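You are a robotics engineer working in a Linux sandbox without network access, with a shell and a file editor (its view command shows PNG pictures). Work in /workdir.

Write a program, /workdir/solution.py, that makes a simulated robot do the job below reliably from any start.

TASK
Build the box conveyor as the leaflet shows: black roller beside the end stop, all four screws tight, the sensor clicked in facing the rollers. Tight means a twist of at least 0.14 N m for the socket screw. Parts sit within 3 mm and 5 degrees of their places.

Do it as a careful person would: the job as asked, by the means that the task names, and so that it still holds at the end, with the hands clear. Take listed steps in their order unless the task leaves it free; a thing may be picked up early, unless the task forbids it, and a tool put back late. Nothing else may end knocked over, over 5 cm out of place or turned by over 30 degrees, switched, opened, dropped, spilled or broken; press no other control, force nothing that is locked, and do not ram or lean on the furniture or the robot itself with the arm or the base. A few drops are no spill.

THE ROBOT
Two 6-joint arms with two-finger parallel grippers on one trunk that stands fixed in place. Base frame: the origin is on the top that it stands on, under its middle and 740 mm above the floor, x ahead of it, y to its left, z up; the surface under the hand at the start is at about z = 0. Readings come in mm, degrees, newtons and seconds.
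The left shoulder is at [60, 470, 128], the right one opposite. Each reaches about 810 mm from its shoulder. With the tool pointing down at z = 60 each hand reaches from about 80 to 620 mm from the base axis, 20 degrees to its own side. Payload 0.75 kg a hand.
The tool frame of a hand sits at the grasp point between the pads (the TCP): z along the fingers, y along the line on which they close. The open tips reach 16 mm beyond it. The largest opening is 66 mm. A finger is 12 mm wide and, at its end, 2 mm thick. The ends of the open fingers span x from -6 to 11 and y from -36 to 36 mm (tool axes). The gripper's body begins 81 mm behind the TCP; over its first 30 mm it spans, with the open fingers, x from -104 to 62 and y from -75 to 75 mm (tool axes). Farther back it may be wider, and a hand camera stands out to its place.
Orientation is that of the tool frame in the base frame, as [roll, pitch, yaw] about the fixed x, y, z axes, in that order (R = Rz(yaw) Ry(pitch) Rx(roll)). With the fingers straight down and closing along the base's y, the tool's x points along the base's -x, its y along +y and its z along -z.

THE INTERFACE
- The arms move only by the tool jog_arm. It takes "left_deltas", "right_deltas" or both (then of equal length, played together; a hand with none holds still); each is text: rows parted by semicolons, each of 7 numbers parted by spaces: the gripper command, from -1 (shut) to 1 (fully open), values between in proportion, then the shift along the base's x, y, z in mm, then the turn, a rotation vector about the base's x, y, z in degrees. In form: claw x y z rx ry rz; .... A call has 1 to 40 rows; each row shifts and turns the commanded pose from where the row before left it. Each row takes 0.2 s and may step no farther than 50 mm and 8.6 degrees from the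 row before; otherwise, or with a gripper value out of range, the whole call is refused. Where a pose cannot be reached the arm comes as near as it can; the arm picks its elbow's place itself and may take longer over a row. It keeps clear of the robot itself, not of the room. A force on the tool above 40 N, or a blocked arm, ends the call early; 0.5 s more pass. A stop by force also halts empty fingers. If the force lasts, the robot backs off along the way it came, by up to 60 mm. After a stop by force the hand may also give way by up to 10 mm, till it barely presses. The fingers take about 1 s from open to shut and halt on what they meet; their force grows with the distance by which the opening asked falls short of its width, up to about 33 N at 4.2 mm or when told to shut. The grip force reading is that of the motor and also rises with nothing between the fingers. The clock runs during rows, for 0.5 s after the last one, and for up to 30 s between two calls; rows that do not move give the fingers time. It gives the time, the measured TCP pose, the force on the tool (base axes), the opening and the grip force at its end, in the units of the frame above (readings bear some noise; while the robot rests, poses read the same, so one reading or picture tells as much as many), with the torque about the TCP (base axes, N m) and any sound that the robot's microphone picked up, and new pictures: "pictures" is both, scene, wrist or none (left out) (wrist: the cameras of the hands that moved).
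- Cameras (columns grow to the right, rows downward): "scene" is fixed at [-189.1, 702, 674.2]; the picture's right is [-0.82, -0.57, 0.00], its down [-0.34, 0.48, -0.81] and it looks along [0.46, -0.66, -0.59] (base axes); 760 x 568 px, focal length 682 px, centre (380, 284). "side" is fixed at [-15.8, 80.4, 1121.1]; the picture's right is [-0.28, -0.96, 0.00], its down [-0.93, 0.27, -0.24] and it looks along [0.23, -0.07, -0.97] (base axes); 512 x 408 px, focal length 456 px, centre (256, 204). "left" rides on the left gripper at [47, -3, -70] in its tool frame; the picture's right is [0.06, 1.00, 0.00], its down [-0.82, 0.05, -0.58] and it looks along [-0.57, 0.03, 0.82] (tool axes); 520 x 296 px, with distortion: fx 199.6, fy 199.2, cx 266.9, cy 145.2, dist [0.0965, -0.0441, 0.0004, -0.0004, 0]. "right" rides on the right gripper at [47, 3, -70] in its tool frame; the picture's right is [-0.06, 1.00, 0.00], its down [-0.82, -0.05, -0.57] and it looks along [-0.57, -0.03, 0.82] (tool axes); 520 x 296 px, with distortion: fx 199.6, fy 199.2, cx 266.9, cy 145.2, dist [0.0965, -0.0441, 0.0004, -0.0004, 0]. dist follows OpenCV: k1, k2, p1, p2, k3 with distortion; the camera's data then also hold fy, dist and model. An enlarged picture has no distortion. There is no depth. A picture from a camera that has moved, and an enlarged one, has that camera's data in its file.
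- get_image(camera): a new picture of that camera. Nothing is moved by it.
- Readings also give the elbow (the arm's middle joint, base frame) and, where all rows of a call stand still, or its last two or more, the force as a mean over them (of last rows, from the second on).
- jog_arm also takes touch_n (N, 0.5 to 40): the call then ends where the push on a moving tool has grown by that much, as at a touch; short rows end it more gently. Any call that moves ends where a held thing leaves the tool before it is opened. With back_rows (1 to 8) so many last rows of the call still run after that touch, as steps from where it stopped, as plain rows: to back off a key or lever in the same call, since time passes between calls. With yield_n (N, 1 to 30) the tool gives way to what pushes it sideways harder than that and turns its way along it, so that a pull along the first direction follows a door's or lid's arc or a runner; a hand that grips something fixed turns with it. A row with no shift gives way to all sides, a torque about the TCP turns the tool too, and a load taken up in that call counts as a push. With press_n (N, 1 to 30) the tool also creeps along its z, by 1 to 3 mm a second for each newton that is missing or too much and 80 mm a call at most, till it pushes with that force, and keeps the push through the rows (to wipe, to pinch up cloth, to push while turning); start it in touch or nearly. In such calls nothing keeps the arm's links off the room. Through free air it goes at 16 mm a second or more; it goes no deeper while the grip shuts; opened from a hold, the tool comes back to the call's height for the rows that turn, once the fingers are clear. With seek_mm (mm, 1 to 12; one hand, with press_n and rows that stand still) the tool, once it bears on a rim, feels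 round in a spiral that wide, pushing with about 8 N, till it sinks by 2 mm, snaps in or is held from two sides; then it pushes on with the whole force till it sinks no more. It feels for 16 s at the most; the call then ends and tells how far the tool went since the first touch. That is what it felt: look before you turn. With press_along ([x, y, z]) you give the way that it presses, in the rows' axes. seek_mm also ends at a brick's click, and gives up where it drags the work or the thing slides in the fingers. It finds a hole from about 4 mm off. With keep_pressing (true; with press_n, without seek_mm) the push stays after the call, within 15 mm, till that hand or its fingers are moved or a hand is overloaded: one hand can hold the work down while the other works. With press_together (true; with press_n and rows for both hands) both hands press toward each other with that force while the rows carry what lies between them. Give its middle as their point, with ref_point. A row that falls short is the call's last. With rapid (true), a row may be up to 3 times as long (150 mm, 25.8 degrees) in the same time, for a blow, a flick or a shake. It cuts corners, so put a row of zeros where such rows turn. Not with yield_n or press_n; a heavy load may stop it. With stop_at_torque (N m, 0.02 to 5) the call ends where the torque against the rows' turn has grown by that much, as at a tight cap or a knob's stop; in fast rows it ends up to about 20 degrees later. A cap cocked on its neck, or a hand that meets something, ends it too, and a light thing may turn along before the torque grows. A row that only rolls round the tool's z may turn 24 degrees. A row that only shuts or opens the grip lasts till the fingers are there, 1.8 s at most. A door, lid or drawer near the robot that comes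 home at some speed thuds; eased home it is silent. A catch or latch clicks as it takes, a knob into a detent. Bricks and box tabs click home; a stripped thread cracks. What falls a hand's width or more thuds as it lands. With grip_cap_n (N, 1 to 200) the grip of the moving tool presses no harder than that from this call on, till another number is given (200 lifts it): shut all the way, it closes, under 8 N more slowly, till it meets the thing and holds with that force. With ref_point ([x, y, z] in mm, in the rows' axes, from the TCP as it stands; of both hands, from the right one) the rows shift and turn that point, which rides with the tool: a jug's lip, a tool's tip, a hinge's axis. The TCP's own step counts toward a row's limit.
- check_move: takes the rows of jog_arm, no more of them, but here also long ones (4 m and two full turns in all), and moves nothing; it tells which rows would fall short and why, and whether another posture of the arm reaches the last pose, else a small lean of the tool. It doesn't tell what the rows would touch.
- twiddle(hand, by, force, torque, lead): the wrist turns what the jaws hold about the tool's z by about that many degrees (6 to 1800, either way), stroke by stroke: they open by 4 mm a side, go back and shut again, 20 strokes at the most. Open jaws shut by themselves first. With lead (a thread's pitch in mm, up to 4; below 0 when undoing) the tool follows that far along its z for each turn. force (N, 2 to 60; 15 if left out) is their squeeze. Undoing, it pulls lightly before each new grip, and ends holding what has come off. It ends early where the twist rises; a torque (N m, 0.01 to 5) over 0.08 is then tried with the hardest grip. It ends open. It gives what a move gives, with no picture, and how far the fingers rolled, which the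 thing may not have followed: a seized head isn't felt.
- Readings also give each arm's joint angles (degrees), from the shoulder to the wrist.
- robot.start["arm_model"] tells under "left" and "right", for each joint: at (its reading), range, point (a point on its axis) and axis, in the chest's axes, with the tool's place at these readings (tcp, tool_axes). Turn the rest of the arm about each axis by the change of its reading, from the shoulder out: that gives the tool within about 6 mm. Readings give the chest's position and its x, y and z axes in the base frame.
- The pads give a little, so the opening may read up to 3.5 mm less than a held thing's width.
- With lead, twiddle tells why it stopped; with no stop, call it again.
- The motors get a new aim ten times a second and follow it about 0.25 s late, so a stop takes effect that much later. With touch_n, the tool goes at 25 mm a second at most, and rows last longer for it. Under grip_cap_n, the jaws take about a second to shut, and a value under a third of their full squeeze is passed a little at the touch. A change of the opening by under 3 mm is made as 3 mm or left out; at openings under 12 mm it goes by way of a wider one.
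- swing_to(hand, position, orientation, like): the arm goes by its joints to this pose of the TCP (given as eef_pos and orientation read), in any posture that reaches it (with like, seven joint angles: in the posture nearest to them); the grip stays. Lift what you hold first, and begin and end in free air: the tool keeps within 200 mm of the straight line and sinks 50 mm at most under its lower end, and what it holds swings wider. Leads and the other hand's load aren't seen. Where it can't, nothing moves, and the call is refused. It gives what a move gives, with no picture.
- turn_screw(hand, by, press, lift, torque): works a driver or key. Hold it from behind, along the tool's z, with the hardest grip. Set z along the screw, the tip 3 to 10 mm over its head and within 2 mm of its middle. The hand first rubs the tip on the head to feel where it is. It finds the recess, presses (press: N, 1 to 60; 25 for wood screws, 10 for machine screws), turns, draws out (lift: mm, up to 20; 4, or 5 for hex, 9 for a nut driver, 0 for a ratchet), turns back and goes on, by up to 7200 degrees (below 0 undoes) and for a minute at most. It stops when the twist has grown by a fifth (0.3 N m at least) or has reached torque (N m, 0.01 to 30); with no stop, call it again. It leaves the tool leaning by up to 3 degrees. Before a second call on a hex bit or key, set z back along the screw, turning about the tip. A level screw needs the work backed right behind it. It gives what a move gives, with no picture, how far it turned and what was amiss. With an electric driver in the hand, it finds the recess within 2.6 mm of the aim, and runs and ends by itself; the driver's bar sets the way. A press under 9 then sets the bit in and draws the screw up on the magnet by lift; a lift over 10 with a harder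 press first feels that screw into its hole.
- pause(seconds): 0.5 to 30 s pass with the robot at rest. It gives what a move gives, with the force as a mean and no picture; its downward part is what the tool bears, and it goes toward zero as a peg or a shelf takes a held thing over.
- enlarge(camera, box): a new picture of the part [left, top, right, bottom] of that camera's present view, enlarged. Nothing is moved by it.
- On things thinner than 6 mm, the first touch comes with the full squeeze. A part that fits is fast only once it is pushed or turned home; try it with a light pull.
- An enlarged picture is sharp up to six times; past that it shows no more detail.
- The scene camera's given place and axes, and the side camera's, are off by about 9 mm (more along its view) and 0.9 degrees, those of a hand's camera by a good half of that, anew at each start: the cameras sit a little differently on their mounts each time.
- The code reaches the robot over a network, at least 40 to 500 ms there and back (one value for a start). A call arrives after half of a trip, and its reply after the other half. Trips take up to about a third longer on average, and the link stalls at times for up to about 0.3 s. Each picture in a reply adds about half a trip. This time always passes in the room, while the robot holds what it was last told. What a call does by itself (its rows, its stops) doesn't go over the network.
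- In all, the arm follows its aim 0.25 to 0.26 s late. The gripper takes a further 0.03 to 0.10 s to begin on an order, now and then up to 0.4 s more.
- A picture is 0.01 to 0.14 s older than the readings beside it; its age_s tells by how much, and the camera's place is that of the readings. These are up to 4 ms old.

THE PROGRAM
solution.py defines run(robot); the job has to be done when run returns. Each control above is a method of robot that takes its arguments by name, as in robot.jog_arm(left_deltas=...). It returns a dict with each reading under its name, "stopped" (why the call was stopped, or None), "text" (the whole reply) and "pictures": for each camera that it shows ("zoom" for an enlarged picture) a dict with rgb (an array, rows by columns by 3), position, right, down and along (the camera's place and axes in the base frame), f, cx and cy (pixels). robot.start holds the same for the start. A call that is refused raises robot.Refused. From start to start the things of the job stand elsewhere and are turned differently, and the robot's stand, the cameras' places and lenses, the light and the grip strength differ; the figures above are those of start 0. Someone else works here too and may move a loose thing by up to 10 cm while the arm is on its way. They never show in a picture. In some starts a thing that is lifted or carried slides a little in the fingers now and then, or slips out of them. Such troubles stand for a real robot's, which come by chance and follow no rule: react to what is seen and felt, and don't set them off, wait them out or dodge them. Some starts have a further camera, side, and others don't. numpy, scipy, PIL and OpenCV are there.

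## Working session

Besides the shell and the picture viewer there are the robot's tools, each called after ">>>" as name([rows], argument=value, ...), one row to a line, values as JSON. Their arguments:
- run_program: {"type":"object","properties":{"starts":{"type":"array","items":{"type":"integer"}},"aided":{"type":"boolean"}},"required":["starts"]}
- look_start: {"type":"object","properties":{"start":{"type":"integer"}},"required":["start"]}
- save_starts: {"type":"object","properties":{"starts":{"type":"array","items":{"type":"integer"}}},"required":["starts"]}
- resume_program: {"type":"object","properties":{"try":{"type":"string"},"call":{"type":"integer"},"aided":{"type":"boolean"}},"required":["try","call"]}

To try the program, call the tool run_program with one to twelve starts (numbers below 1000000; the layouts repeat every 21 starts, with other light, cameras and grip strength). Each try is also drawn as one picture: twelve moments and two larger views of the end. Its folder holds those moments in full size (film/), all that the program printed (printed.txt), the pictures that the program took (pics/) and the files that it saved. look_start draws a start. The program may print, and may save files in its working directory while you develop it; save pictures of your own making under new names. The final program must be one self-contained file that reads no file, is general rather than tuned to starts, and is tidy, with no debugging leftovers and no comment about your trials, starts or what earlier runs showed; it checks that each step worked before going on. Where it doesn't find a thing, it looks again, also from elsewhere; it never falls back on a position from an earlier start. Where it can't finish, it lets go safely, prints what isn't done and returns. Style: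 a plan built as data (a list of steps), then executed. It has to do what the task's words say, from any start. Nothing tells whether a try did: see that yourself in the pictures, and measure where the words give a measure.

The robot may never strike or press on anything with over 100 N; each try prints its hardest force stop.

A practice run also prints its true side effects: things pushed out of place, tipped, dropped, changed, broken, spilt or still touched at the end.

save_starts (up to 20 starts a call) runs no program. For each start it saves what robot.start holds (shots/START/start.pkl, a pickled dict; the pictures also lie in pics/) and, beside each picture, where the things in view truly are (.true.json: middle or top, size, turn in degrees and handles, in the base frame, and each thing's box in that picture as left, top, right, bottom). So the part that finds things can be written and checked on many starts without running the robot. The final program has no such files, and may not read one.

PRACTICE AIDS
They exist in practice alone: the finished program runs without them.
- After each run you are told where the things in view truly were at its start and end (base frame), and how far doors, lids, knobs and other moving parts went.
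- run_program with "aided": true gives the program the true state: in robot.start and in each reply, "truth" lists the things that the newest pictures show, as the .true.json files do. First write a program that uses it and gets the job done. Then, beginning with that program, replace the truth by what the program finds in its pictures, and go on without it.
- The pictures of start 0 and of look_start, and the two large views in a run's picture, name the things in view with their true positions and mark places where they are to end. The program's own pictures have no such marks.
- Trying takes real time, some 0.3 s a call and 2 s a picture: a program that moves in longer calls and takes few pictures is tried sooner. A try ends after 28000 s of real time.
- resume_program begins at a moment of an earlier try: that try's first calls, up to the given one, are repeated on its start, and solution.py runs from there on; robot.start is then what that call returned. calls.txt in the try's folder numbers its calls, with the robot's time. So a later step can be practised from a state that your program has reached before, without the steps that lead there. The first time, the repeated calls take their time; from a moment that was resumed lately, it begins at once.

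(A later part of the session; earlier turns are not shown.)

```bash
cd /workdir && cat src/i_world.py src/j_plan.py
```

```text
# ---------------------------------------------------------------- the things on the table

SEATED_COVER = spread(0.7, 0.7, 0.7, 0.5, 0.5, 0.5)


def sighted(view, points, blockers):
    """Which of the points a view shows."""
    ahead = (points - view.T[:3, 3]) @ view.T[:3, 2] > 20
    return ahead & view.shows(view.project(points), 1) & ~hidden(view.T[:3, 3], points, blockers)


def refine(kind, views, guess, cover, blockers, start=None):
    """Fits a kind of thing by all its edges, from a start or else from the guess and from where its colour is."""
    distance, sway = np.linalg.norm(guess[:3, 3] - views[0].T[:3, 3]), np.sqrt(cover[0, 0])
    blur = min(np.sqrt(np.trace(cover[:3, :3])) + np.sqrt(np.trace(cover[3:, 3:])) * RAD * kind.length / 3, kind.radius) / distance

    def rough(layer, f):
        return Fit(kind.shape, views, guess, cover, blockers, layer, [w for w in (20, 12, 7, 4, 2.5) if w < 1.5 * blur * f]).T

    def best(starts):
        fits = [Fit(kind.shape, views, guess, cover, blockers, "plain", (2.5, 1.5, 1.0), T) for T in starts]
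        return max(fits, key=lambda f: f.score - 0.5 * f.surprise)

    starts, sharpest = [guess if start is None else start], max(view.f for view in views)
    if start is None and blur * views[0].f > 2:
        starts.append(rough(kind.layer, views[0].f))
    if start is None and sharpest > 300 and kind.length < 60:
        starts += [rough("plain", sharpest), rough("dark" if kind is SCREW else kind.layer, sharpest)]
    fit = best(starts)
    if kind in ROLLERS:
        fit = best([fit.T @ shift(x) for x in (0, 4, -4, 8, -8, 12, -12) if abs(x) < 2 * sway])
    fit.fill = 1.0
    if kind.layer not in ("plain", "wood"):
        points = apply(fit.T, kind.spine)
        values = np.hstack([v.sample(kind.layer, v.project(points)[None])[0][sighted(v, points, blockers)] for v in views])
        fit.fill = values.mean() if len(values) else 0.0
    coloured = fit.fill > 0.4 or (kind is SCREW and fit.share > 0.76 and fit.count > 50)
    fit.good = fit.share > (0.47 if kind in ROLLERS else 0.6) and fit.support > 12 and coloured
    return fit


def cradled(rest, place, T):
    """The pose in the notches of a rest at that place for a roller near T, or None if it does not lie there."""
    there = inv(place) @ T
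    if abs(there[0, 3]) < rest.length / 2 - 8 and abs(there[1, 3]) < 20 and abs(there[1, 0]) > 0.98:
        return shift(*apply(place, there[0, 3] * X)[:2], 22) @ turn(z=heading(T[:3, 0]))
    return None


class Thing:
    size = 6

    def __init__(self, kind, T):
        self.kind, self.T, self.sighted, self.misses = kind, T, T, 0

    def adjust(self, step):
        self.T = self.T @ twist(step)

    def solids(self):
        return self.kind.bulk.placed(self.T)


class World:
    """Where the frame and the things are; every sighting also improves the calibration of the arm."""

    def __init__(self, belief, arms):
        self.belief, self.things, self.seated, self.refuted = belief, [], [], []
        self.frame = self.top = self.bare = None
        posts = Shape().cylinder(56, 0, 45, 12).cylinder(42, 0, 110, 12).cylinder(24, 0, 1000, 12)
        for arm in arms:
            base = shift(*arm.links.shoulder[:2])
            posts.cylinder(112, 0, 16, 12, T=base).cylinder(80, 0, 62, 12, T=base).cylinder(58, 0, 170, 12, T=base)
        self.room = posts.solids

    def solids(self, but=()):
        return self.room + [s for thing in self.things if thing not in but for s in thing.solids()]

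    def blockers(self, but=()):
        """The solids that may hide something."""
        return self.room + [s for thing in self.things if thing not in but for s in thing.kind.shape.placed(thing.T)]

    def add(self, kind, T):
        self.things.append(Thing(kind, T))
        self.put(self.things[-1], T)
        return self.things[-1]

    def put(self, thing, T):
        """Starts anew on a thing's pose; its height follows from what bears it, where that is plain."""
        kind, cover = thing.kind, thing.kind.cover
        if kind in ROLLERS:
            T = T @ turn(x=-np.degrees(np.arctan2(T[2, 1], T[2, 2])))
        if kind in PARTS:
            borne = self.borne(thing, T)
            if borne is None:
                T = raised(T, max(-kind.lowest(T), 0))
            else:
                T, axes = borne, adjoint(pose(axes=borne[:3, :3].T))
                cover = axes @ spread(5, 5, 0.5, 0.7, 0.7, 6) @ axes.T
        thing.T = T
        self.belief.add(thing, cover)

    def borne(self, thing, T):
        """The pose near T of a part that lies flat on the table, or of a roller in the notches of its rest."""
        kind, flat = thing.kind, thing.kind.flat(T)
        points = apply(flat, kind.spine)
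        for rest in self.of(*ROLLER_RESTS) if kind in ROLLERS else ():
            if cradled(rest.kind, rest.T, T) is not None:
                return cradled(rest.kind, rest.T, T)
        under = np.vstack([points * (1, 1, 0) + z * Z for z in (2, 5)])
        near = np.abs(points - apply(T, kind.spine)).max() < (11 if kind in ROLLERS else 5.5)
        return flat if near and clearances(under[None], 0.0, self.solids([thing])).min() > 2 else None

    def remove(self, thing):
        self.belief.drop(thing)
        self.things.remove(thing)

    def observe(self, views, thing, start=None, blockers=()):
        """Fits a thing in views that were taken at one pose; a good fit is taken in."""
        view, calibration = views[0], views[0].eye.calibration
        calibration.travel(view.reading)
        for each in views:
            each.eye.correct(each)
        H = np.zeros((6, len(self.belief.cover)))
        H[:, self.belief.slots(thing)] = np.eye(6)
        H[:, self.belief.slots(calibration)] = -adjoint(inv(thing.T) @ view.tool) @ calibration.model(view.reading)[1]
        cover = 2 * H @ self.belief.cover @ H.T
        fit = refine(thing.kind, views, thing.T, cover, self.blockers([thing]) + list(blockers), start)
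        if fit.good:
            self.belief.learn(H, fit.information, (fit.information + np.linalg.inv(cover)) @ untwist(inv(thing.T) @ fit.T))
            for each in views:
                each.eye.correct(each)
        return fit

    def find_frame(self, views):
        """Finds the frame in the first views of a hand that is not yet calibrated."""
        outline = Kind("outline", Shape().box((-178, 200), (-82, 82), (0, 1)), "grey", [], np.ones(6))
        T = Chart(views, "grey", WALL_TOP, 4, box=(60, 560, -450, 450)).matches(outline, np.eye(4), -1, 1)[0][1]
        sway, chance = np.array([18, 10, 10, 2.5, 2.5, 2]), np.random.default_rng(0)
        starts = [T @ turn(z=180 * k) @ twist(chance.normal(size=6) * sway * (k > 1)) for k in range(24)]
        frame = frame_kind()
        fits = [Fit(frame.shape, views, start, spread(*1.5 * sway), widths=(12, 7, 4, 2.5)) for start in starts]
        T = max(fits, key=lambda f: f.support - 0.6 * f.count).T
        fit = Fit(frame.shape, views[:1], T, spread(9, 9, 9, 2, 2, 2), widths=(7, 4, 2.5, 1.5))
        if fit.share < 0.65 or fit.support < 80:
            return False
        self.frame = self.frame or self.add(frame, shift(*T[:2, 3]) @ turn(z=heading(T[:3, 0])))
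        return self.observe(views[:1], self.frame, fit.T).good

    def find_room(self, views):
        """Finds the table top, the wall along its right edge, and the leaflet: the largest pale patch behind the frame."""
        self.bare = Chart(views, "table", 0, 4)
        top = self.bare.largest_patch()
        self.top = cv2.convexHull(top[top[:, 0] < 610, :2].astype(np.float32))[:, 0]
        edge = max(top[np.abs(top[:, 0] - x) < 60, 1].min() for x in (320, 440))
        self.room += Shape().box((-400, 900), (edge - 100, edge), (0, 1000)).solids
        x = self.frame.T[0, 3]
        patch = Chart(views, "grey", 0, 4, self.solids(), (x + 100, x + 360, -350, 350)).largest_patch()
        foot = patch[patch[:, 0] < patch[:, 0].min() + 60]
        T = shift(foot[:, 0].min() + 5, (foot[:, 1].min() + foot[:, 1].max()) / 2) @ turn(z=-90)
        self.room += LEAFLET.bulk.placed(Fit(LEAFLET.shape, views, T, LEAFLET.cover, self.solids(), widths=(12, 7, 4, 2)).T)

    def of(self, *kinds):
        return [thing for thing in self.things if thing.kind in kinds]

    def missing(self, kind):
        return kind.count - len(self.of(kind)) - sum(seated is kind for seated, _ in self.seated)

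    def leads(self, views, kind):
        """Where the colours suggest a thing of this kind."""
        for rest in kind.rests[:2]:
            level = 0.7 * kind.bulk.placed(rest)[0][1][:, 2].max() + 1
            if kind in ROLLER_RESTS:
                chart = Chart(views, kind.layer, level + 6, 4, self.room + self.frame.solids())
                chart.values = closed(chart.values, 5)
                chart.confine(self.top, [s for thing in self.things if thing.kind.layer == "wood" for s in thing.solids()])
            else:
                chart = Chart(views, kind.layer, level, 2 if kind.length < 60 else 4, self.solids())
            yield from chart.confine(self.top, self.room).matches(kind, rest, 0.2, self.missing(kind) + (12 if kind is SCREW else 3))

    def search(self, views, kind, least=0.66):
        """Adds the things of a kind that the views show and that are not known yet."""
        fits, solids = [], self.solids()
        for match, T in self.leads(views, kind) if self.missing(kind) else ():
            near = sorted(views, key=lambda v: np.linalg.norm(v.T[:3, 3] - T[:3, 3]))
            near = [v for v in near if sighted(v, apply(raised(T, 30 * (kind.layer == "wood")), kind.spine), solids).mean() > 0.2][:5]
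            for guess in kind.lookalikes(T) if near else ():
                fit = refine(kind, near, guess, kind.cover, solids)
                refuted = sum(np.linalg.norm(place - fit.T[:3, 3]) < 12 for place in self.refuted)
                if fit.good and kind.lowest(fit.T) > -8 and fit.share > min(least + 0.05 * max(refuted - 1, 0), 0.8) - 0.4 * max(match - 0.5, 0):
                    load = sum(kind in ROLLER_RESTS and cradled(kind, fit.T, roller.T) is not None for roller in self.of(*ROLLERS))
                    fits.append(((fit.share - 0.45) ** 2 * fit.fill * (match + 0.3) * (1 + 2 * load), fit.T))
        for _, T in sorted(fits, key=lambda f: -f[0]):
            others = [s for thing in self.things if kind.layer != "wood" or thing.kind.layer == "wood" for s in thing.solids()]
            taken = (clearances(apply(T, kind.spine)[:, None], 0.0, others).min(1, initial=20) < -1).mean() > 0.6
            if self.missing(kind) and not taken:
                self.add(kind, T)

    def find_all(self, views):
        """Finds the large things, improves the calibration on them, and then finds all things anew."""
        for kind in LARGE:
            self.search(views, kind)
        for view in views:
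            self.tie(view)
        for thing in self.of(*LARGE):
            self.remove(thing)
        for kind in LARGE + LARGE + (SCREW,):
            self.search([view.eye.correct(view) for view in views], kind)
        for thing in self.of(*PARTS):
            self.put(thing, thing.sighted)

    def tie(self, view):
        """Observes every large thing with clear edges that a view shows well."""
        for thing in self.things:
            points = apply(raised(thing.T, 10), thing.kind.spine)
            if np.linalg.norm(thing.T[:3, 3] - view.T[:3, 3]) < 400 and thing.kind not in (SCREW, STEEL_ROLLER):
                if sighted(view, points, [] if thing is self.frame else self.solids([thing])).mean() > 0.3:
                    self.observe([view], thing)

    def confirm(self, views, thing):
        """Fits a loose thing anew, allowing for a small move and for a mistaken turn; tells whether it is still there."""
        kind, level = thing.kind, adjoint(pose(axes=thing.T[:3, :3].T))
        self.belief.fade(thing, np.ones(6), level @ spread(2, 2, 0.2, 0.2, 0.2, 2) @ level.T)
        fits = [refine(kind, views, T, kind.cover, self.blockers([thing])) for T in kind.lookalikes(thing.T)]
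        best = max(fits, key=lambda f: f.score + 0.03 * f.count * (f is fits[0]))
        if best.good and (best is not fits[0] or np.linalg.norm(best.T[:3, 3] - thing.T[:3, 3]) > 8):
            self.put(thing, best.T)
        return best.good and self.observe(views, thing, best.T).good

    def is_home(self, views, thing, seat):
        """Whether a part fits the pictures in its seat at least as well as when it is caught on the way in."""
        kind, T, blockers = thing.kind, self.frame.T @ seat, self.blockers([thing])
        home = refine(kind, views, T, SEATED_COVER, blockers)
        caught = [raised(T, kind.entry)]
        if kind.length > 60:
            caught += [raised(T, kind.entry / 2) @ turn(y=k * kind.entry / kind.length / RAD) for k in (1, -1)]
        rivals = [refine(kind, views, start, 2 * SEATED_COVER, blockers, start).score for start in caught]
        note('   home', '%.2f %d' % (home.share, home.count), fmt(untwist(inv(T) @ home.T)), 'score %.0f' % home.score, fmt(rivals, 0))
        return home.good and home.score > max(rivals) - 0.02 * home.count

    def build_in(self, thing, seat):
        """From now on a part counts as a piece of the frame."""
        self.remove(thing)
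        self.seated.append((thing.kind, seat))
        self.frame.kind.bulk.join(thing.kind.bulk, seat)
        if thing.kind.length > 60:
            self.frame.kind.shape.join(thing.kind.shape, seat, thing.kind not in ROLLERS)
# ---------------------------------------------------------------- grasps and routes

BACK_OFF = 45.0
TABLE = Shape().box((-500, 1000), (-1000, 1000), (-50, -1.5)).solids


def down(yaw, pitch=0.0):
    """The tool pointing down; a positive pitch lifts the side of its camera."""
    return turn(z=yaw) @ turn(y=180 + pitch)


class Hold:
    """A way to hold a part: the tool's pose in the part's axes, the width gripped, and the opening on the way there."""

    def __init__(self, T, width, opening, cost):
        self.T, self.width, self.opening, self.cost = T, width, opening, cost


def allow(kind, T, depth, width, cost=0.0):
    """Adds holds that bring a point of the pads, so far from the fingers' ends, to the origin of T."""
    for spare, tight in ((15, 0.0), (8, 2.0)):
        kind.holds.append(Hold(T @ shift(-2.0, 0, depth - 16), width, width + spare, cost + tight))


def list_holds():
    pitches = (-36, -24, -12, 0, 12, 24, 36)
    for kind in ROLLERS:
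        kind.turns = [turn(x=roll) @ turn(z=yaw) for roll in range(0, 360, 10) for yaw in (0, 180)]
        for x, pitch in product((-26, -16, -6, 8, 22), pitches):
            hold = shift(x) @ down(0, pitch)
            unseen = apply(inv(hold), (-62, 0, 0))[0] - 42
            allow(kind, hold, 7, 2 * kind.radius, (x / 22) ** 2 + np.clip(unseen, 0, 4))
    for kind in (RAIL, END_STOP):
        kind.turns = [np.eye(4), turn(z=180)]
        kind.skews = [turn(x=roll) @ T for roll in (-17, -10, 10, 17) for T in kind.turns]
    for x, z, pitch in product((0, -8, 8, -18, 18, -30, 30), (-2, 0, 2), pitches):
        allow(RAIL, shift(x, 0, z + 5.5 * abs(np.sin(pitch * RAD))) @ down(0, pitch), 0, 26, (x / 5) ** 2 + z + 2)
    for x, z, pitch in product((0, -12, 12, -28, 28), (6, 10), pitches):
        allow(END_STOP, shift(x, 0, z) @ down(0, pitch), 6, 20, (x / 8) ** 2 + z / 4)
    for yaw, pitch in product((0, 180), range(-180, 180, 10)):
        for z in (0, 6, 12):
            allow(SENSOR, shift(z=z) @ down(yaw + 90, pitch), 6, 24)
        allow(SENSOR, shift(0, -1.5, 10) @ down(yaw, pitch), 6, 23, 15)
    SCREW.turns = [turn(z=yaw) for yaw in range(0, 360, 10)]
    for depth, pitch in product((3, 5), (-110, -95, -81, -65, -48, -40, -32, -20, 0, 20, 32, 40, 48, 65, 81, 95, 110)):
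        allow(SCREW, shift(z=10) @ down(0, pitch), depth, 13, (5 - depth) / 2 + (pitch > 0) * 2)
    for kind in (SCREW, *ROLLERS):
        kind.skews = [T @ shift(y=y) for y in (-5, 5) for T in kind.turns]
    for lean, yaw, depth in product((81, 90), (0, 180), (2.5, 4)):
        allow(SCREW, turn(x=-lean) @ down(yaw), depth, 27.5, 3)


def strain(arm, tools):
    """How near the joints come to their limits at these poses; infinite beyond them."""
    q = arm.links.joints(tools) - arm.calibration.offsets()
    margin = np.minimum(q - JOINT_RANGES[:, 0], JOINT_RANGES[:, 1] - q)
    return np.where(margin.min(-1) < 0, np.inf, 3 * (np.clip(1 - margin / 18, 0, 1) ** 2).sum(-1))


def room_for(arm, tools, opening, solids, extra=np.zeros((0, 4)), far=20.0):
    """How far the hand (with extra balls) and the forearm stay from the solids at each of these poses."""
    balls = np.vstack([hand_balls(opening), extra])
    centres = balls[:, :3] @ np.swapaxes(tools[:, :3, :3], 1, 2) + tools[:, None, :3, 3]
    elbows, wrists = arm.links.elbows(arm.links.joints(tools)), tools[:, :3, 3] - arm.links.hand * tools[:, :3, 2]
    forearm = np.stack([elbows + share * (wrists - elbows) for share in (0, 0.3, 0.6, 0.8)], 1)
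    radii, fingers = balls[:, 3] + 3 * (balls[:, 3] > 0), balls[:, 3] == 0
    groups = ((centres[:, fingers], 0.0), (centres[:, ~fingers], radii[~fingers]), (forearm, 40.0))
    return np.min([clearances(points, radius, solids, far).min(1) for points, radius in groups], 0)


def leaning(tools):
    """A cost for how far the tool leans, and for how far its fingers stand at different heights."""
    tilt, slant = np.degrees(np.arccos(np.clip(-tools[..., 2, 2], -1, 1))), np.degrees(np.arcsin(np.abs(tools[..., 2, 1]).clip(0, 1)))
    return np.where((tilt < 53) & (slant < 32), (tilt / 30) ** 2 + (slant / 12) ** 2, np.inf)


def rate(arm, kind, holds, T, solids, given=0.0, most=900, picking=False):
    """For each hold of a part at T: the cost (added to the given one) of its best turn, and that turn."""
    turns = np.array(kind.turns + kind.skews * picking)
    tools = (T @ turns)[None] @ np.array([hold.T for hold in holds])[:, None]
    cost = leaning(tools) + np.reshape(given, (-1, 1))
    cost[:, len(kind.turns):] += 6
    chosen = np.nonzero(np.isfinite(cost))
    ways = np.array([tools[chosen], tools[chosen] @ shift(z=-BACK_OFF / 2), tools[chosen] @ shift(z=-BACK_OFF),
                     raised(tools[chosen], BACK_OFF / 2), raised(tools[chosen], BACK_OFF)])
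    estimate = cost[chosen] + strain(arm, ways[::2]).max(0)
    best = np.argsort(estimate)[:min(most, np.isfinite(estimate).sum())]
    openings, final = np.array([holds[h].opening for h in chosen[0][best]]), np.full(cost.shape, np.inf)
    for opening in set(openings):
        each = best[openings == opening]
        poses = ways[:, each].reshape(-1, 4, 4)
        room = room_for(arm, poses, opening, solids, far=8.0).reshape(5, -1).min(0)
        room = np.minimum(room, 2 * room_for(arm, ways[0, each], opening, TABLE))
        final[chosen[0][each], chosen[1][each]] = np.where(room > 0.8, estimate[each] + 14 / np.clip(room, 0.8, 8) - 1.75, np.inf)
    return final.min(1), turns[final.argmin(1)]


class Move:
    """A pick: which arm takes which thing how, and where it lays it down if it cannot bring it to its goal."""

    def __init__(self, cost=np.inf, arm=None, thing=None, hold=None, turn=None, spot=None):
        self.cost, self.arm, self.thing, self.hold, self.turn, self.spot = cost, arm, thing, hold, turn, spot

    def tool(self):
        return self.thing.T @ self.turn @ self.hold.T


class Planner:
    def __init__(self, world, arms):
        self.world, self.arms, self.chance = world, arms, np.random.default_rng(1)

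    def burden(self, thing):
        """A cost for taking a thing that other parts lean on, or that the fingers have missed before."""
        lifted = np.array([apply(raised(thing.T, dz), thing.kind.spine) for dz in (12, 24)])
        others = [s for other in self.world.things if other is not thing and other.kind in PARTS for s in other.solids()]
        return 25.0 * (clearances(lifted, 0.4 * thing.kind.radius, others).min(initial=1) < 0) + 3 * thing.misses

    def finals(self, kind, goal, solids):
        """For each arm, the cost of each hold at the goal; one that would merely set the part upright counts as a long detour."""
        base = np.array([hold.cost for hold in kind.holds])
        detour = base + 50 + 3 * leaning(goal @ np.array([hold.T for hold in kind.holds]))
        return {arm: np.minimum(rate(arm, kind, kind.holds, goal, solids, base)[0], detour) for arm in self.arms}

    def first_move(self, things, goal, aside, most=900):
        """The best way to bring one of these things to the goal, or to a spot from which it can get there."""
        kind, best, sources = things[0].kind, Move(), []
        base, finals = np.array([hold.cost for hold in kind.holds]), self.finals(kind, goal, self.world.solids(things))
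        for thing, arm in product(things, self.arms):
            costs, turns = rate(arm, kind, kind.holds, thing.T, self.world.solids([thing]), base + self.burden(thing), most, True)
            sources.append((costs, arm, thing, turns))
            total = costs + np.where(finals[arm] - base < 50, finals[arm] - base, np.inf)
            if total.min() < best.cost and not aside:
                best = Move(total.min(), arm, thing, kind.holds[total.argmin()], turns[total.argmin()])
        costs, arm, thing, turns = min(sources, key=lambda source: source[0].min())
        if best.cost > costs.min() + 18 and np.isfinite(costs.min()):
            cost, h, spot = self.relay(arm, kind, kind.holds, costs, finals, self.world.solids([thing]))
            if cost + 12 < best.cost:
                best = Move(cost, arm, thing, kind.holds[h], turns[h], spot)
        return self.first_move(things, goal, aside, 30000) if best.arm is None and most < 30000 else best

    def free_spots(self, kind, rests, solids):
        bare = self.world.bare
        green = cv2.erode((closed(bare.values.astype(np.float32), 2) > 0.6).astype(np.uint8), disc((kind.radius + 8) / bare.cell))
        spots = np.array([shift(x, y) @ turn(z=yaw) @ rests[k % len(rests)] for k, (x, y, yaw) in
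                          enumerate(self.chance.uniform((90, -430, 0), (480, 430, 360), (4000, 3)))])
        spines = kind.spine @ np.swapaxes(spots[:, :3, :3], 1, 2) + spots[:, None, :3, 3]
        column, row = np.moveaxis(np.clip(bare.cells(spines), 0, np.array(green.shape[::-1]) - 1), -1, 0)
        room = clearances(spines, kind.radius, solids, 40.0).min(1)
        keep = (room > 14) & green[row, column].all(1)
        return zip(spots[keep], room[keep])

    def relay(self, arm, kind, holds, costs, finals, solids, rests=None):
        """The best free spot at which this arm can lay a part down so that an arm can take it on to its goal."""
        best, tried = (np.inf, 0, None), 0
        for spot, room in self.free_spots(kind, rests or kind.rests[:1 if kind is SCREW else 3], solids):
            first = rate(arm, kind, holds, spot, solids, costs, 10)[0] + (40 - room) / 8
            if first.min() < best[0]:
                second = min(rate(other, kind, kind.holds, spot, solids, finals[other], 10)[0].min() for other in self.arms)
                best, tried = min(best, (first.min() + min(second, 100), first.argmin(), spot), key=lambda b: b[0]), tried + 1
            if tried > (400 if best[0] > 50 else 150):
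                break
        return best

    def route(self, arm, goal):
        """Joint angles of the lowest path to the goal that keeps the arm and its load clear."""
        start, solids, options = arm.tool, self.world.solids() + TABLE, []
        load = np.c_[apply(inv(arm.hold.T), arm.part.spine), np.full(len(arm.part.spine), arm.part.radius)] if arm.part else np.zeros((0, 4))
        for height, share in product((0, 120, 165, 215, 270), (0, 0.5, 1)):
            ups = [arm.links.drawn_in(raised(T, max(height - T[2, 3], 0)), 0) if height > T[2, 3] else T for T in (start, goal)]
            poses = [start, ups[0]] + [arm.links.drawn_in(T, share) for T in ups if share] + [ups[1], goal]
            q = arm.links.joints(np.array(poses))
            tools = arm.links.tools(np.vstack([np.linspace(a, b, 2 + int(np.abs(b - a).max() / 2.5)) for a, b in zip(q, q[1:])]))
            room = room_for(arm, tools, arm.gap, solids, load, 30.0)
            need = np.minimum(*(room[k] + 0.3 * np.linalg.norm(tools[:, :3, 3] - tools[k, :3, 3], axis=1) for k in (0, -1))).clip(None, 22)
            beyond = np.maximum(JOINT_RANGES[:, 0] - q[1:-1], q[1:-1] - JOINT_RANGES[:, 1]).max()
            options.append(((room - need).min() - max(beyond - 5, 0), poses))
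            if options[-1][0] > -1:
                break
        return [arm.joints_for(T) for T in max(options, key=lambda option: option[0])[1][1:]]


list_holds()
```

```bash
cd /workdir && cat src/b_shape.py src/c_view.py
```

```text
# ---------------------------------------------------------------- shapes


def rectangle(xs, ys):
    (x0, x1), (y0, y1) = sorted(xs), sorted(ys)
    return [(x0, y0), (x1, y0), (x1, y1), (x0, y1)]


class Shape:
    """Convex solids, the edges that they may show in a picture, and by how many mm their outline may seem to swell."""

    def __init__(self, fuzz=0.12):
        self.solids, self.rows, self.fuzz = [], [], fuzz

    def edge(self, a, b, normal_1, normal_2, crease=True, weight=1.0):
        self.rows.append(np.r_[a, b, normal_1, normal_2, float(crease), weight])

    def ring(self, centre, radius, normal=(0, 0, 1), weight=1.0, sides=16):
        """The rim of a hole in a face."""
        n = unit(normal)
        a = unit(np.cross(n, (0.6, 0.8, 0.0) if abs(n[2]) > 0.5 else (0, 0, 1)))
        angles = np.arange(sides + 1) * 2 * np.pi / sides
        rim = centre + radius * 1.013 * (np.outer(np.cos(angles), a) + np.outer(np.sin(angles), np.cross(n, a)))
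        for p, q in zip(rim, rim[1:]):
            self.edge(p, q, n, n, weight=weight)
        return self

    def prism(self, outline, low, high, T=np.eye(4), weight=1.0, creases=True, upper=None):
        """A convex outline (anticlockwise) drawn out along z; it may taper to an upper outline."""
        foot, top = (apply(T, np.c_[o, np.full(len(o), z)]) for o, z in ((outline, low), (outline if upper is None else upper, high)))
        normals, up = unit(np.cross(np.roll(foot, -1, 0) - foot, top - foot)), T[:3, 2]
        planes = np.vstack([np.c_[normals, -(normals * foot).sum(1)], np.r_[up, -up @ top[0]], np.r_[-up, up @ foot[0]]])
        self.solids.append((planes, np.vstack([foot, top])))
        for i in range(len(foot) if weight else 0):
            j = (i + 1) % len(foot)
            self.edge(foot[i], top[i], normals[i - 1], normals[i], creases and normals[i - 1] @ normals[i] < 0.5, weight)
            self.edge(top[i], top[j], up, normals[i], creases, weight)
            self.edge(foot[i], foot[j], -up, normals[i], creases, weight)
        return self

    def box(self, xs, ys, zs, corner=0.0, **how):
        (x0, x1), (y0, y1), c = sorted(xs), sorted(ys), corner
        outline = rectangle(xs, ys)
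        if c:
            centres = [(x0 + c, y0 + c), (x1 - c, y0 + c), (x1 - c, y1 - c), (x0 + c, y1 - c)]
            outline = [(x + c * np.cos(a), y + c * np.sin(a)) for k, (x, y) in enumerate(centres)
                       for a in np.radians(180 + 90 * k + np.array([0, 30, 60, 90]))]
        return self.prism(outline, *zs, **how)

    def cylinder(self, radius, low, high, sides=24, **how):
        angles = np.arange(sides) * 2 * np.pi / sides
        radius = radius * 2 / (1 + np.cos(np.pi / sides))
        return self.prism(radius * np.c_[np.cos(angles), np.sin(angles)], low, high, **how)

    def join(self, other, T, edges=True):
        """Takes in another shape at a pose."""
        self.solids += other.placed(T)
        for row in other.rows if edges else ():
            self.rows.append(np.r_[apply(T, row[:6].reshape(2, 3)).ravel(), (row[6:12].reshape(2, 3) @ T[:3, :3].T).ravel(), row[12:]])
        return self

    def placed(self, T):
        """The solids (planes and corners) at a pose."""
        back = inv(T)
        return [(planes @ back, apply(T, corners)) for planes, corners in self.solids]

    def outline(self, view, T, spacing):
        """Points on the edges that face the camera: places, directions, weights, outward normals."""
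        rows = np.array(self.rows)
        eye = apply(inv(T), view.T[:3, 3])
        sight = unit(eye - (rows[:, 0:3] + rows[:, 3:6]) / 2)
        first, second = (sight * rows[:, 6:9]).sum(1) > 0, (sight * rows[:, 9:12]).sum(1) > 0
        keep = (first != second) | (first & second & (rows[:, 12] > 0))
        rows, rim = rows[keep], (first != second)[keep]
        a, b = rows[:, 0:3], rows[:, 3:6]
        length = np.linalg.norm(b - a, axis=1)
        along = unit(b - a)
        nearest = a + along * np.clip(((eye - a) * along).sum(1), 0, length)[:, None]
        pixels = length * view.f / np.maximum(np.linalg.norm(nearest - eye, axis=1), 30)
        counts = np.clip(np.ceil(pixels / spacing), 1, 200).astype(int)
        index = np.repeat(np.arange(len(rows)), counts)
        part = (np.arange(len(index)) - np.repeat(np.cumsum(counts) - counts, counts) + 0.5) / counts[index]
        points = a[index] + (b - a)[index] * part[:, None]
        steps = ((b - a) / counts[:, None])[index]
        outward = (rows[:, 6:9] + rows[:, 9:12]) * rim[:, None]
        return points, steps, rows[index, 13], outward[index]


def hidden(eye, points, solids, slack=1.0):
    """Which of the points lie behind one of the solids, seen from the eye."""
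    rays = points - eye
    length = np.linalg.norm(rays, axis=1)
    result = np.zeros(len(points), bool)
    for planes, corners in solids:
        middle = corners.mean(0)
        radius = np.linalg.norm(corners - middle, axis=1).max()
        towards = middle - eye
        reach = rays @ towards / length
        near = np.flatnonzero(~result & (towards @ towards - reach ** 2 < radius ** 2) & (reach - radius < length))
        if not len(near):
            continue
        start = planes[:, :3] @ eye + planes[:, 3] + 0.12
        rate = rays[near] @ planes[:, :3].T
        cross = -start / np.where(np.abs(rate) < 1e-9, 1e-9, rate)
        enter = np.where(rate < 0, cross, 0.0).max(1)
        leave = np.where(rate >= 0, cross, 1.0).min(1)
        result[near] = (enter < leave) & (enter < 1 - slack / length[near])
    return result


def clearances(centres, radii, solids, far=20.0):
    """For each set of balls, how far it stays from each of the solids (at most far)."""
    result = np.full((len(centres), len(solids)), far)
    radii = np.broadcast_to(radii, centres.shape[:2])
    low, high = (centres - radii[..., None] - far).min(1), (centres + radii[..., None] + far).max(1)
    for k, (planes, corners) in enumerate(solids):
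        near = ((high > corners.min(0)) & (low < corners.max(0))).all(1)
        if near.any():
            distance = (centres[near] @ planes[:, :3].T + planes[:, 3]).max(2) - radii[near]
            result[near, k] = np.minimum(distance.min(1), far)
    return result
# ---------------------------------------------------------------- pictures


def disc(radius):
    return cv2.getStructuringElement(cv2.MORPH_ELLIPSE, (2 * int(radius) + 1,) * 2)


def camera_pose(picture):
    axes = np.c_[picture["right"], picture["down"], picture["along"]]
    return pose(picture["position"], Rotation.from_matrix(axes).as_matrix())


class View:
    """A picture without distortion, and the pose of its camera."""

    def __init__(self, picture, T=None, gains=1.0):
        self.rgb = (picture["rgb"] * gains).astype(np.float32)
        self.f = float(picture["f"])
        self.centre = np.array([picture["cx"], picture["cy"]], float) - 0.5
        self.size = np.array(self.rgb.shape[1::-1])
        self.T = camera_pose(picture) if T is None else T
        self.blind = np.zeros(self.rgb.shape[:2], bool)
        self.layers = {}

    def project(self, points):
        p = apply(inv(self.T), points)
        return self.centre + self.f * p[..., :2] / np.maximum(p[..., 2:], 1.0)

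    def rays(self, pixels):
        flat = (np.asarray(pixels, float) - self.centre) / self.f
        return np.concatenate([flat, np.ones(flat.shape[:-1] + (1,))], -1) @ self.T[:3, :3].T

    def on_level(self, pixels, z):
        rays = self.rays(pixels)
        return self.T[:3, 3] + rays * ((z - self.T[2, 3]) / np.minimum(rays[..., 2:], -1e-3))

    def shows(self, pixels, margin=0, covered=False):
        inside = ((pixels >= margin) & (pixels <= self.size - 1 - margin)).all(-1)
        column, row = np.moveaxis(np.clip(np.round(pixels), 0, self.size - 1).astype(int), -1, 0)
        return inside & ~(self.blind | covered)[row, column]

    def silhouette(self, solids, grow=0):
        mask = np.zeros(self.blind.shape, np.uint8)
        back = inv(self.T)
        for _, corners in solids:
            depth = apply(back, corners)[:, 2]
            ahead, behind = corners[depth > 8], corners[depth <= 8]
            part = (depth[depth > 8, None] - 8) / (depth[depth > 8, None] - depth[depth <= 8])
            cut = ahead[:, None] + part[..., None] * (behind - ahead[:, None])
            if len(ahead):
                pixels = np.round(self.project(np.vstack([ahead, cut.reshape(-1, 3)])) * 4).astype(np.int32)
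                cv2.fillConvexPoly(mask, cv2.convexHull(pixels), 1, shift=2)
        return cv2.dilate(mask, disc(grow)) > 0

    def layer(self, name):
        if name not in self.layers:
            self.layers[name] = LAYERS[name](self).astype(np.float32)
        return self.layers[name]

    def sample(self, name, pixels):
        p = pixels.astype(np.float32)
        return cv2.remap(self.layer(name), p[..., 0], p[..., 1], cv2.INTER_LINEAR, borderMode=cv2.BORDER_REPLICATE)


def plain_layer(view):
    """Brightness and two colour differences, scaled so that a clear edge is a step of about one."""
    r, g, b = np.moveaxis(np.sqrt(cv2.GaussianBlur(view.rgb, (0, 0), 0.6) + 8), -1, 0)
    return np.dstack([(r + g + b) / 3, 1.2 * (r - g), 0.9 * (b - (r + g) / 2)]) / 1.5


def dark_layer(view):
    return -np.sqrt(np.minimum(cv2.GaussianBlur(view.rgb.mean(2), (0, 0), 0.7), 100) + 4) / 1.1


def hues_layer(view):
    return cv2.cvtColor(cv2.GaussianBlur(view.rgb, (0, 0), 0.8) + 6, cv2.COLOR_RGB2HSV)


def ramp(values, low, high):
    return np.clip((values - low) / (high - low), 0, 1)


def tint(hue, width, paleness):
    """A layer that is 1 where the picture has this hue."""
    def layer(view):
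        h, s, _ = np.moveaxis(view.layer("hues"), -1, 0)
        return ramp(np.abs(wrap(h - hue)), 1.3 * width, 0.7 * width) * ramp(s, 0.7 * paleness, 1.3 * paleness)
    return layer


def grey_layer(view):
    _, s, v = np.moveaxis(view.layer("hues"), -1, 0)
    return ramp(s, 0.3, 0.16) * (1 - view.layer("table")) * ramp(v, 45, 65)


def black_layer(view):
    v = view.layer("hues")[..., 2]
    return np.maximum(ramp(v, 45, 30), ramp(v, 100, 75) * (1 - view.layer("table")) * (1 - view.layer("wood")) * (1 - view.layer("blue")))


def closed(values, radius):
    return cv2.morphologyEx(values, cv2.MORPH_CLOSE, np.ones((2 * int(radius) + 1,) * 2, np.uint8))


def speck_layer(view):
    """What is nearly black, a glint on that, or a small gap in wood."""
    v, dull = view.layer("hues")[..., 2], 1 - view.layer("table")
    wood, black = view.layer("wood") * ramp(v, 60, 90), ramp(v, 68, 34)
    gaps = np.maximum(closed(wood, view.f / 20) - wood, closed(black, view.f / 60))
    return np.maximum(black, gaps * dull * ramp(v, 190, 150))


LAYERS = {"plain": plain_layer, "dark": dark_layer, "hues": hues_layer, "grey": grey_layer, "black": black_layer, "speck": speck_layer,
          "table": tint(145, 45, 0.11), "blue": tint(220, 25, 0.3), "yellow": tint(47, 9, 0.5), "wood": tint(30, 14, 0.3),
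          "orange": tint(20, 9, 0.5)}
TABLE_COLOUR = np.array([89.0, 115.0, 99.0])


def white_balance(pictures):
    """Gains that give the table top its proper green."""
    rgb = np.vstack([cv2.blur(p["rgb"], (3, 3)).reshape(-1, 3) for p in pictures]).astype(float)
    r, g, b = rgb.T
    green = (g > 1.12 * r + 3) & (g > 0.98 * b) & (g > 35)
    return TABLE_COLOUR / np.median(rgb[green], 0) if green.sum() > 500 else np.ones(3)


class Marks:
    """The steps in a picture that lie across the edges of a shape, near where these are expected."""

    def __init__(self, view, shape, T, reach, blockers, layer, spacing=4.0):
        self.view = view
        points, steps, weights, outward = shape.outline(view, T, spacing)
        world = apply(T, points)
        pixels = view.project(world)
        keep = view.shows(pixels, 3) & (apply(inv(view.T), world)[:, 2] > 15)
        keep[keep] = ~hidden(view.T[:3, 3], world[keep], shape.placed(T) + list(blockers))
        self.points, world, pixels = points[keep], world[keep], pixels[keep]
        along = view.project(world + steps[keep] @ T[:3, :3].T) - pixels
        self.weights = weights[keep] * np.minimum(np.linalg.norm(along, axis=1) / spacing, 1.0)
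        along = unit(along)
        self.normals = np.c_[along[:, 1], -along[:, 0]]
        side = ((view.project(world + 0.1 * outward[keep] @ T[:3, :3].T) - pixels) * self.normals).sum(1)
        self.normals[side < 0] *= -1
        self.pixels, self.rim = pixels, np.abs(side) > 1e-9
        self.offsets = self.strengths = np.zeros((len(pixels), 1))
        if len(pixels):
            self.search(along, reach, layer)

    def search(self, along, reach, layer):
        steps = np.arange(-reach - 2, reach + 3)
        line = self.pixels[:, None] + steps[:, None] * self.normals[:, None]
        values = sum(self.view.sample(layer, line + k * along[:, None]) for k in (-1.3, 0, 1.3)) / 3
        slope = values[:, :-2] - values[:, 2:]
        if slope.ndim == 3:
            slope = np.linalg.norm(slope, axis=2)
        else:
            slope = np.where(self.rim[:, None], np.maximum(slope, 0), np.abs(slope))
        left, middle, right = slope[:, :-2], slope[:, 1:-1], slope[:, 2:]
        peak = (middle > left) & (middle >= right) & self.view.shows(line[:, 2:-2], 1)
        offsets = steps[2:-2] + 0.5 * (left - right) / np.minimum(left - 2 * middle + right, -1e-6) * peak
        strengths = peak * middle ** 2 / (middle ** 2 + 0.4 ** 2)
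        best = np.argsort(-strengths, axis=1)[:, :5]
        self.offsets, self.strengths = np.take_along_axis(offsets, best, 1), np.take_along_axis(strengths, best, 1)

    def misses(self, T):
        """How far each step lies from its edge, and how that edge moves with the pose and with a swelling of the outline."""
        C = inv(self.view.T) @ T
        p = apply(C, self.points)
        z = np.maximum(p[:, 2:], 1.0)
        pixels = self.view.centre + self.view.f * p[:, :2] / z
        pull = (np.c_[self.normals, -(self.normals * p[:, :2]).sum(1) / z[:, 0]] * self.view.f / z) @ C[:3, :3]
        now = ((pixels - self.pixels) * self.normals).sum(1)
        swell = self.rim * self.view.f / z[:, 0]
        return self.offsets - now[:, None], np.c_[pull, np.cross(self.points, pull) * RAD, swell, swell * np.clip(self.points[:, 0] / 50, -1, 1)]


class Fit:
    """The pose of a shape that agrees best with the edges in some pictures and with a guess."""

    def __init__(self, shape, views, guess, cover, blockers=(), layer="plain", widths=(6, 3, 1.5, 0.9), start=None):
        self.T, self.support, self.count = guess if start is None else start, 0.0, 0.0
        prior = np.linalg.inv(cover)
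        self.information = np.zeros((6, 6))
        for width in widths:
            marks = [Marks(v, shape, self.T, int(3 * width + 2), blockers, layer) for v in views]
            self.marks = [m for m in marks if len(m.points)]
            for _ in range(6):
                self.information, pull, self.support, self.count = self.equations(width, shape.fuzz * max(width, 1))
                step = np.linalg.solve(self.information + prior, pull - prior @ untwist(inv(guess) @ self.T))
                self.T = self.T @ twist(step)
                if np.abs(step).max() < 0.01:
                    break
        self.surprise = untwist(inv(guess) @ self.T) @ prior @ untwist(inv(guess) @ self.T)
        self.share, self.score = self.support / max(self.count, 1e-6), self.support - 0.55 * self.count

    def equations(self, width, fuzz):
        information, pull, support, count = np.zeros((6, 6)), np.zeros(6), 0.0, 0.0
        for marks in self.marks:
            miss, J = marks.misses(self.T)
            belief = marks.strengths * np.exp(-0.5 * (miss / width) ** 2)
            total = belief.sum(1)
            weight = marks.weights * total / (total + 0.12)
            mean = (belief * miss).sum(1) / (total + 1e-9)
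            trust = weight / (0.8 + 0.6 * width ** 2)
            A, b = J.T @ (J * trust[:, None]), J.T @ (trust * mean)
            swelling = A[:6, 6:] @ np.linalg.inv(A[6:, 6:] + np.eye(2) / fuzz ** 2)
            information += A[:6, :6] - swelling @ A[6:, :6]
            pull += b[:6] - swelling @ b[6:]
            support += weight.sum()
            count += marks.weights.sum()
        return information, pull, support, count
```

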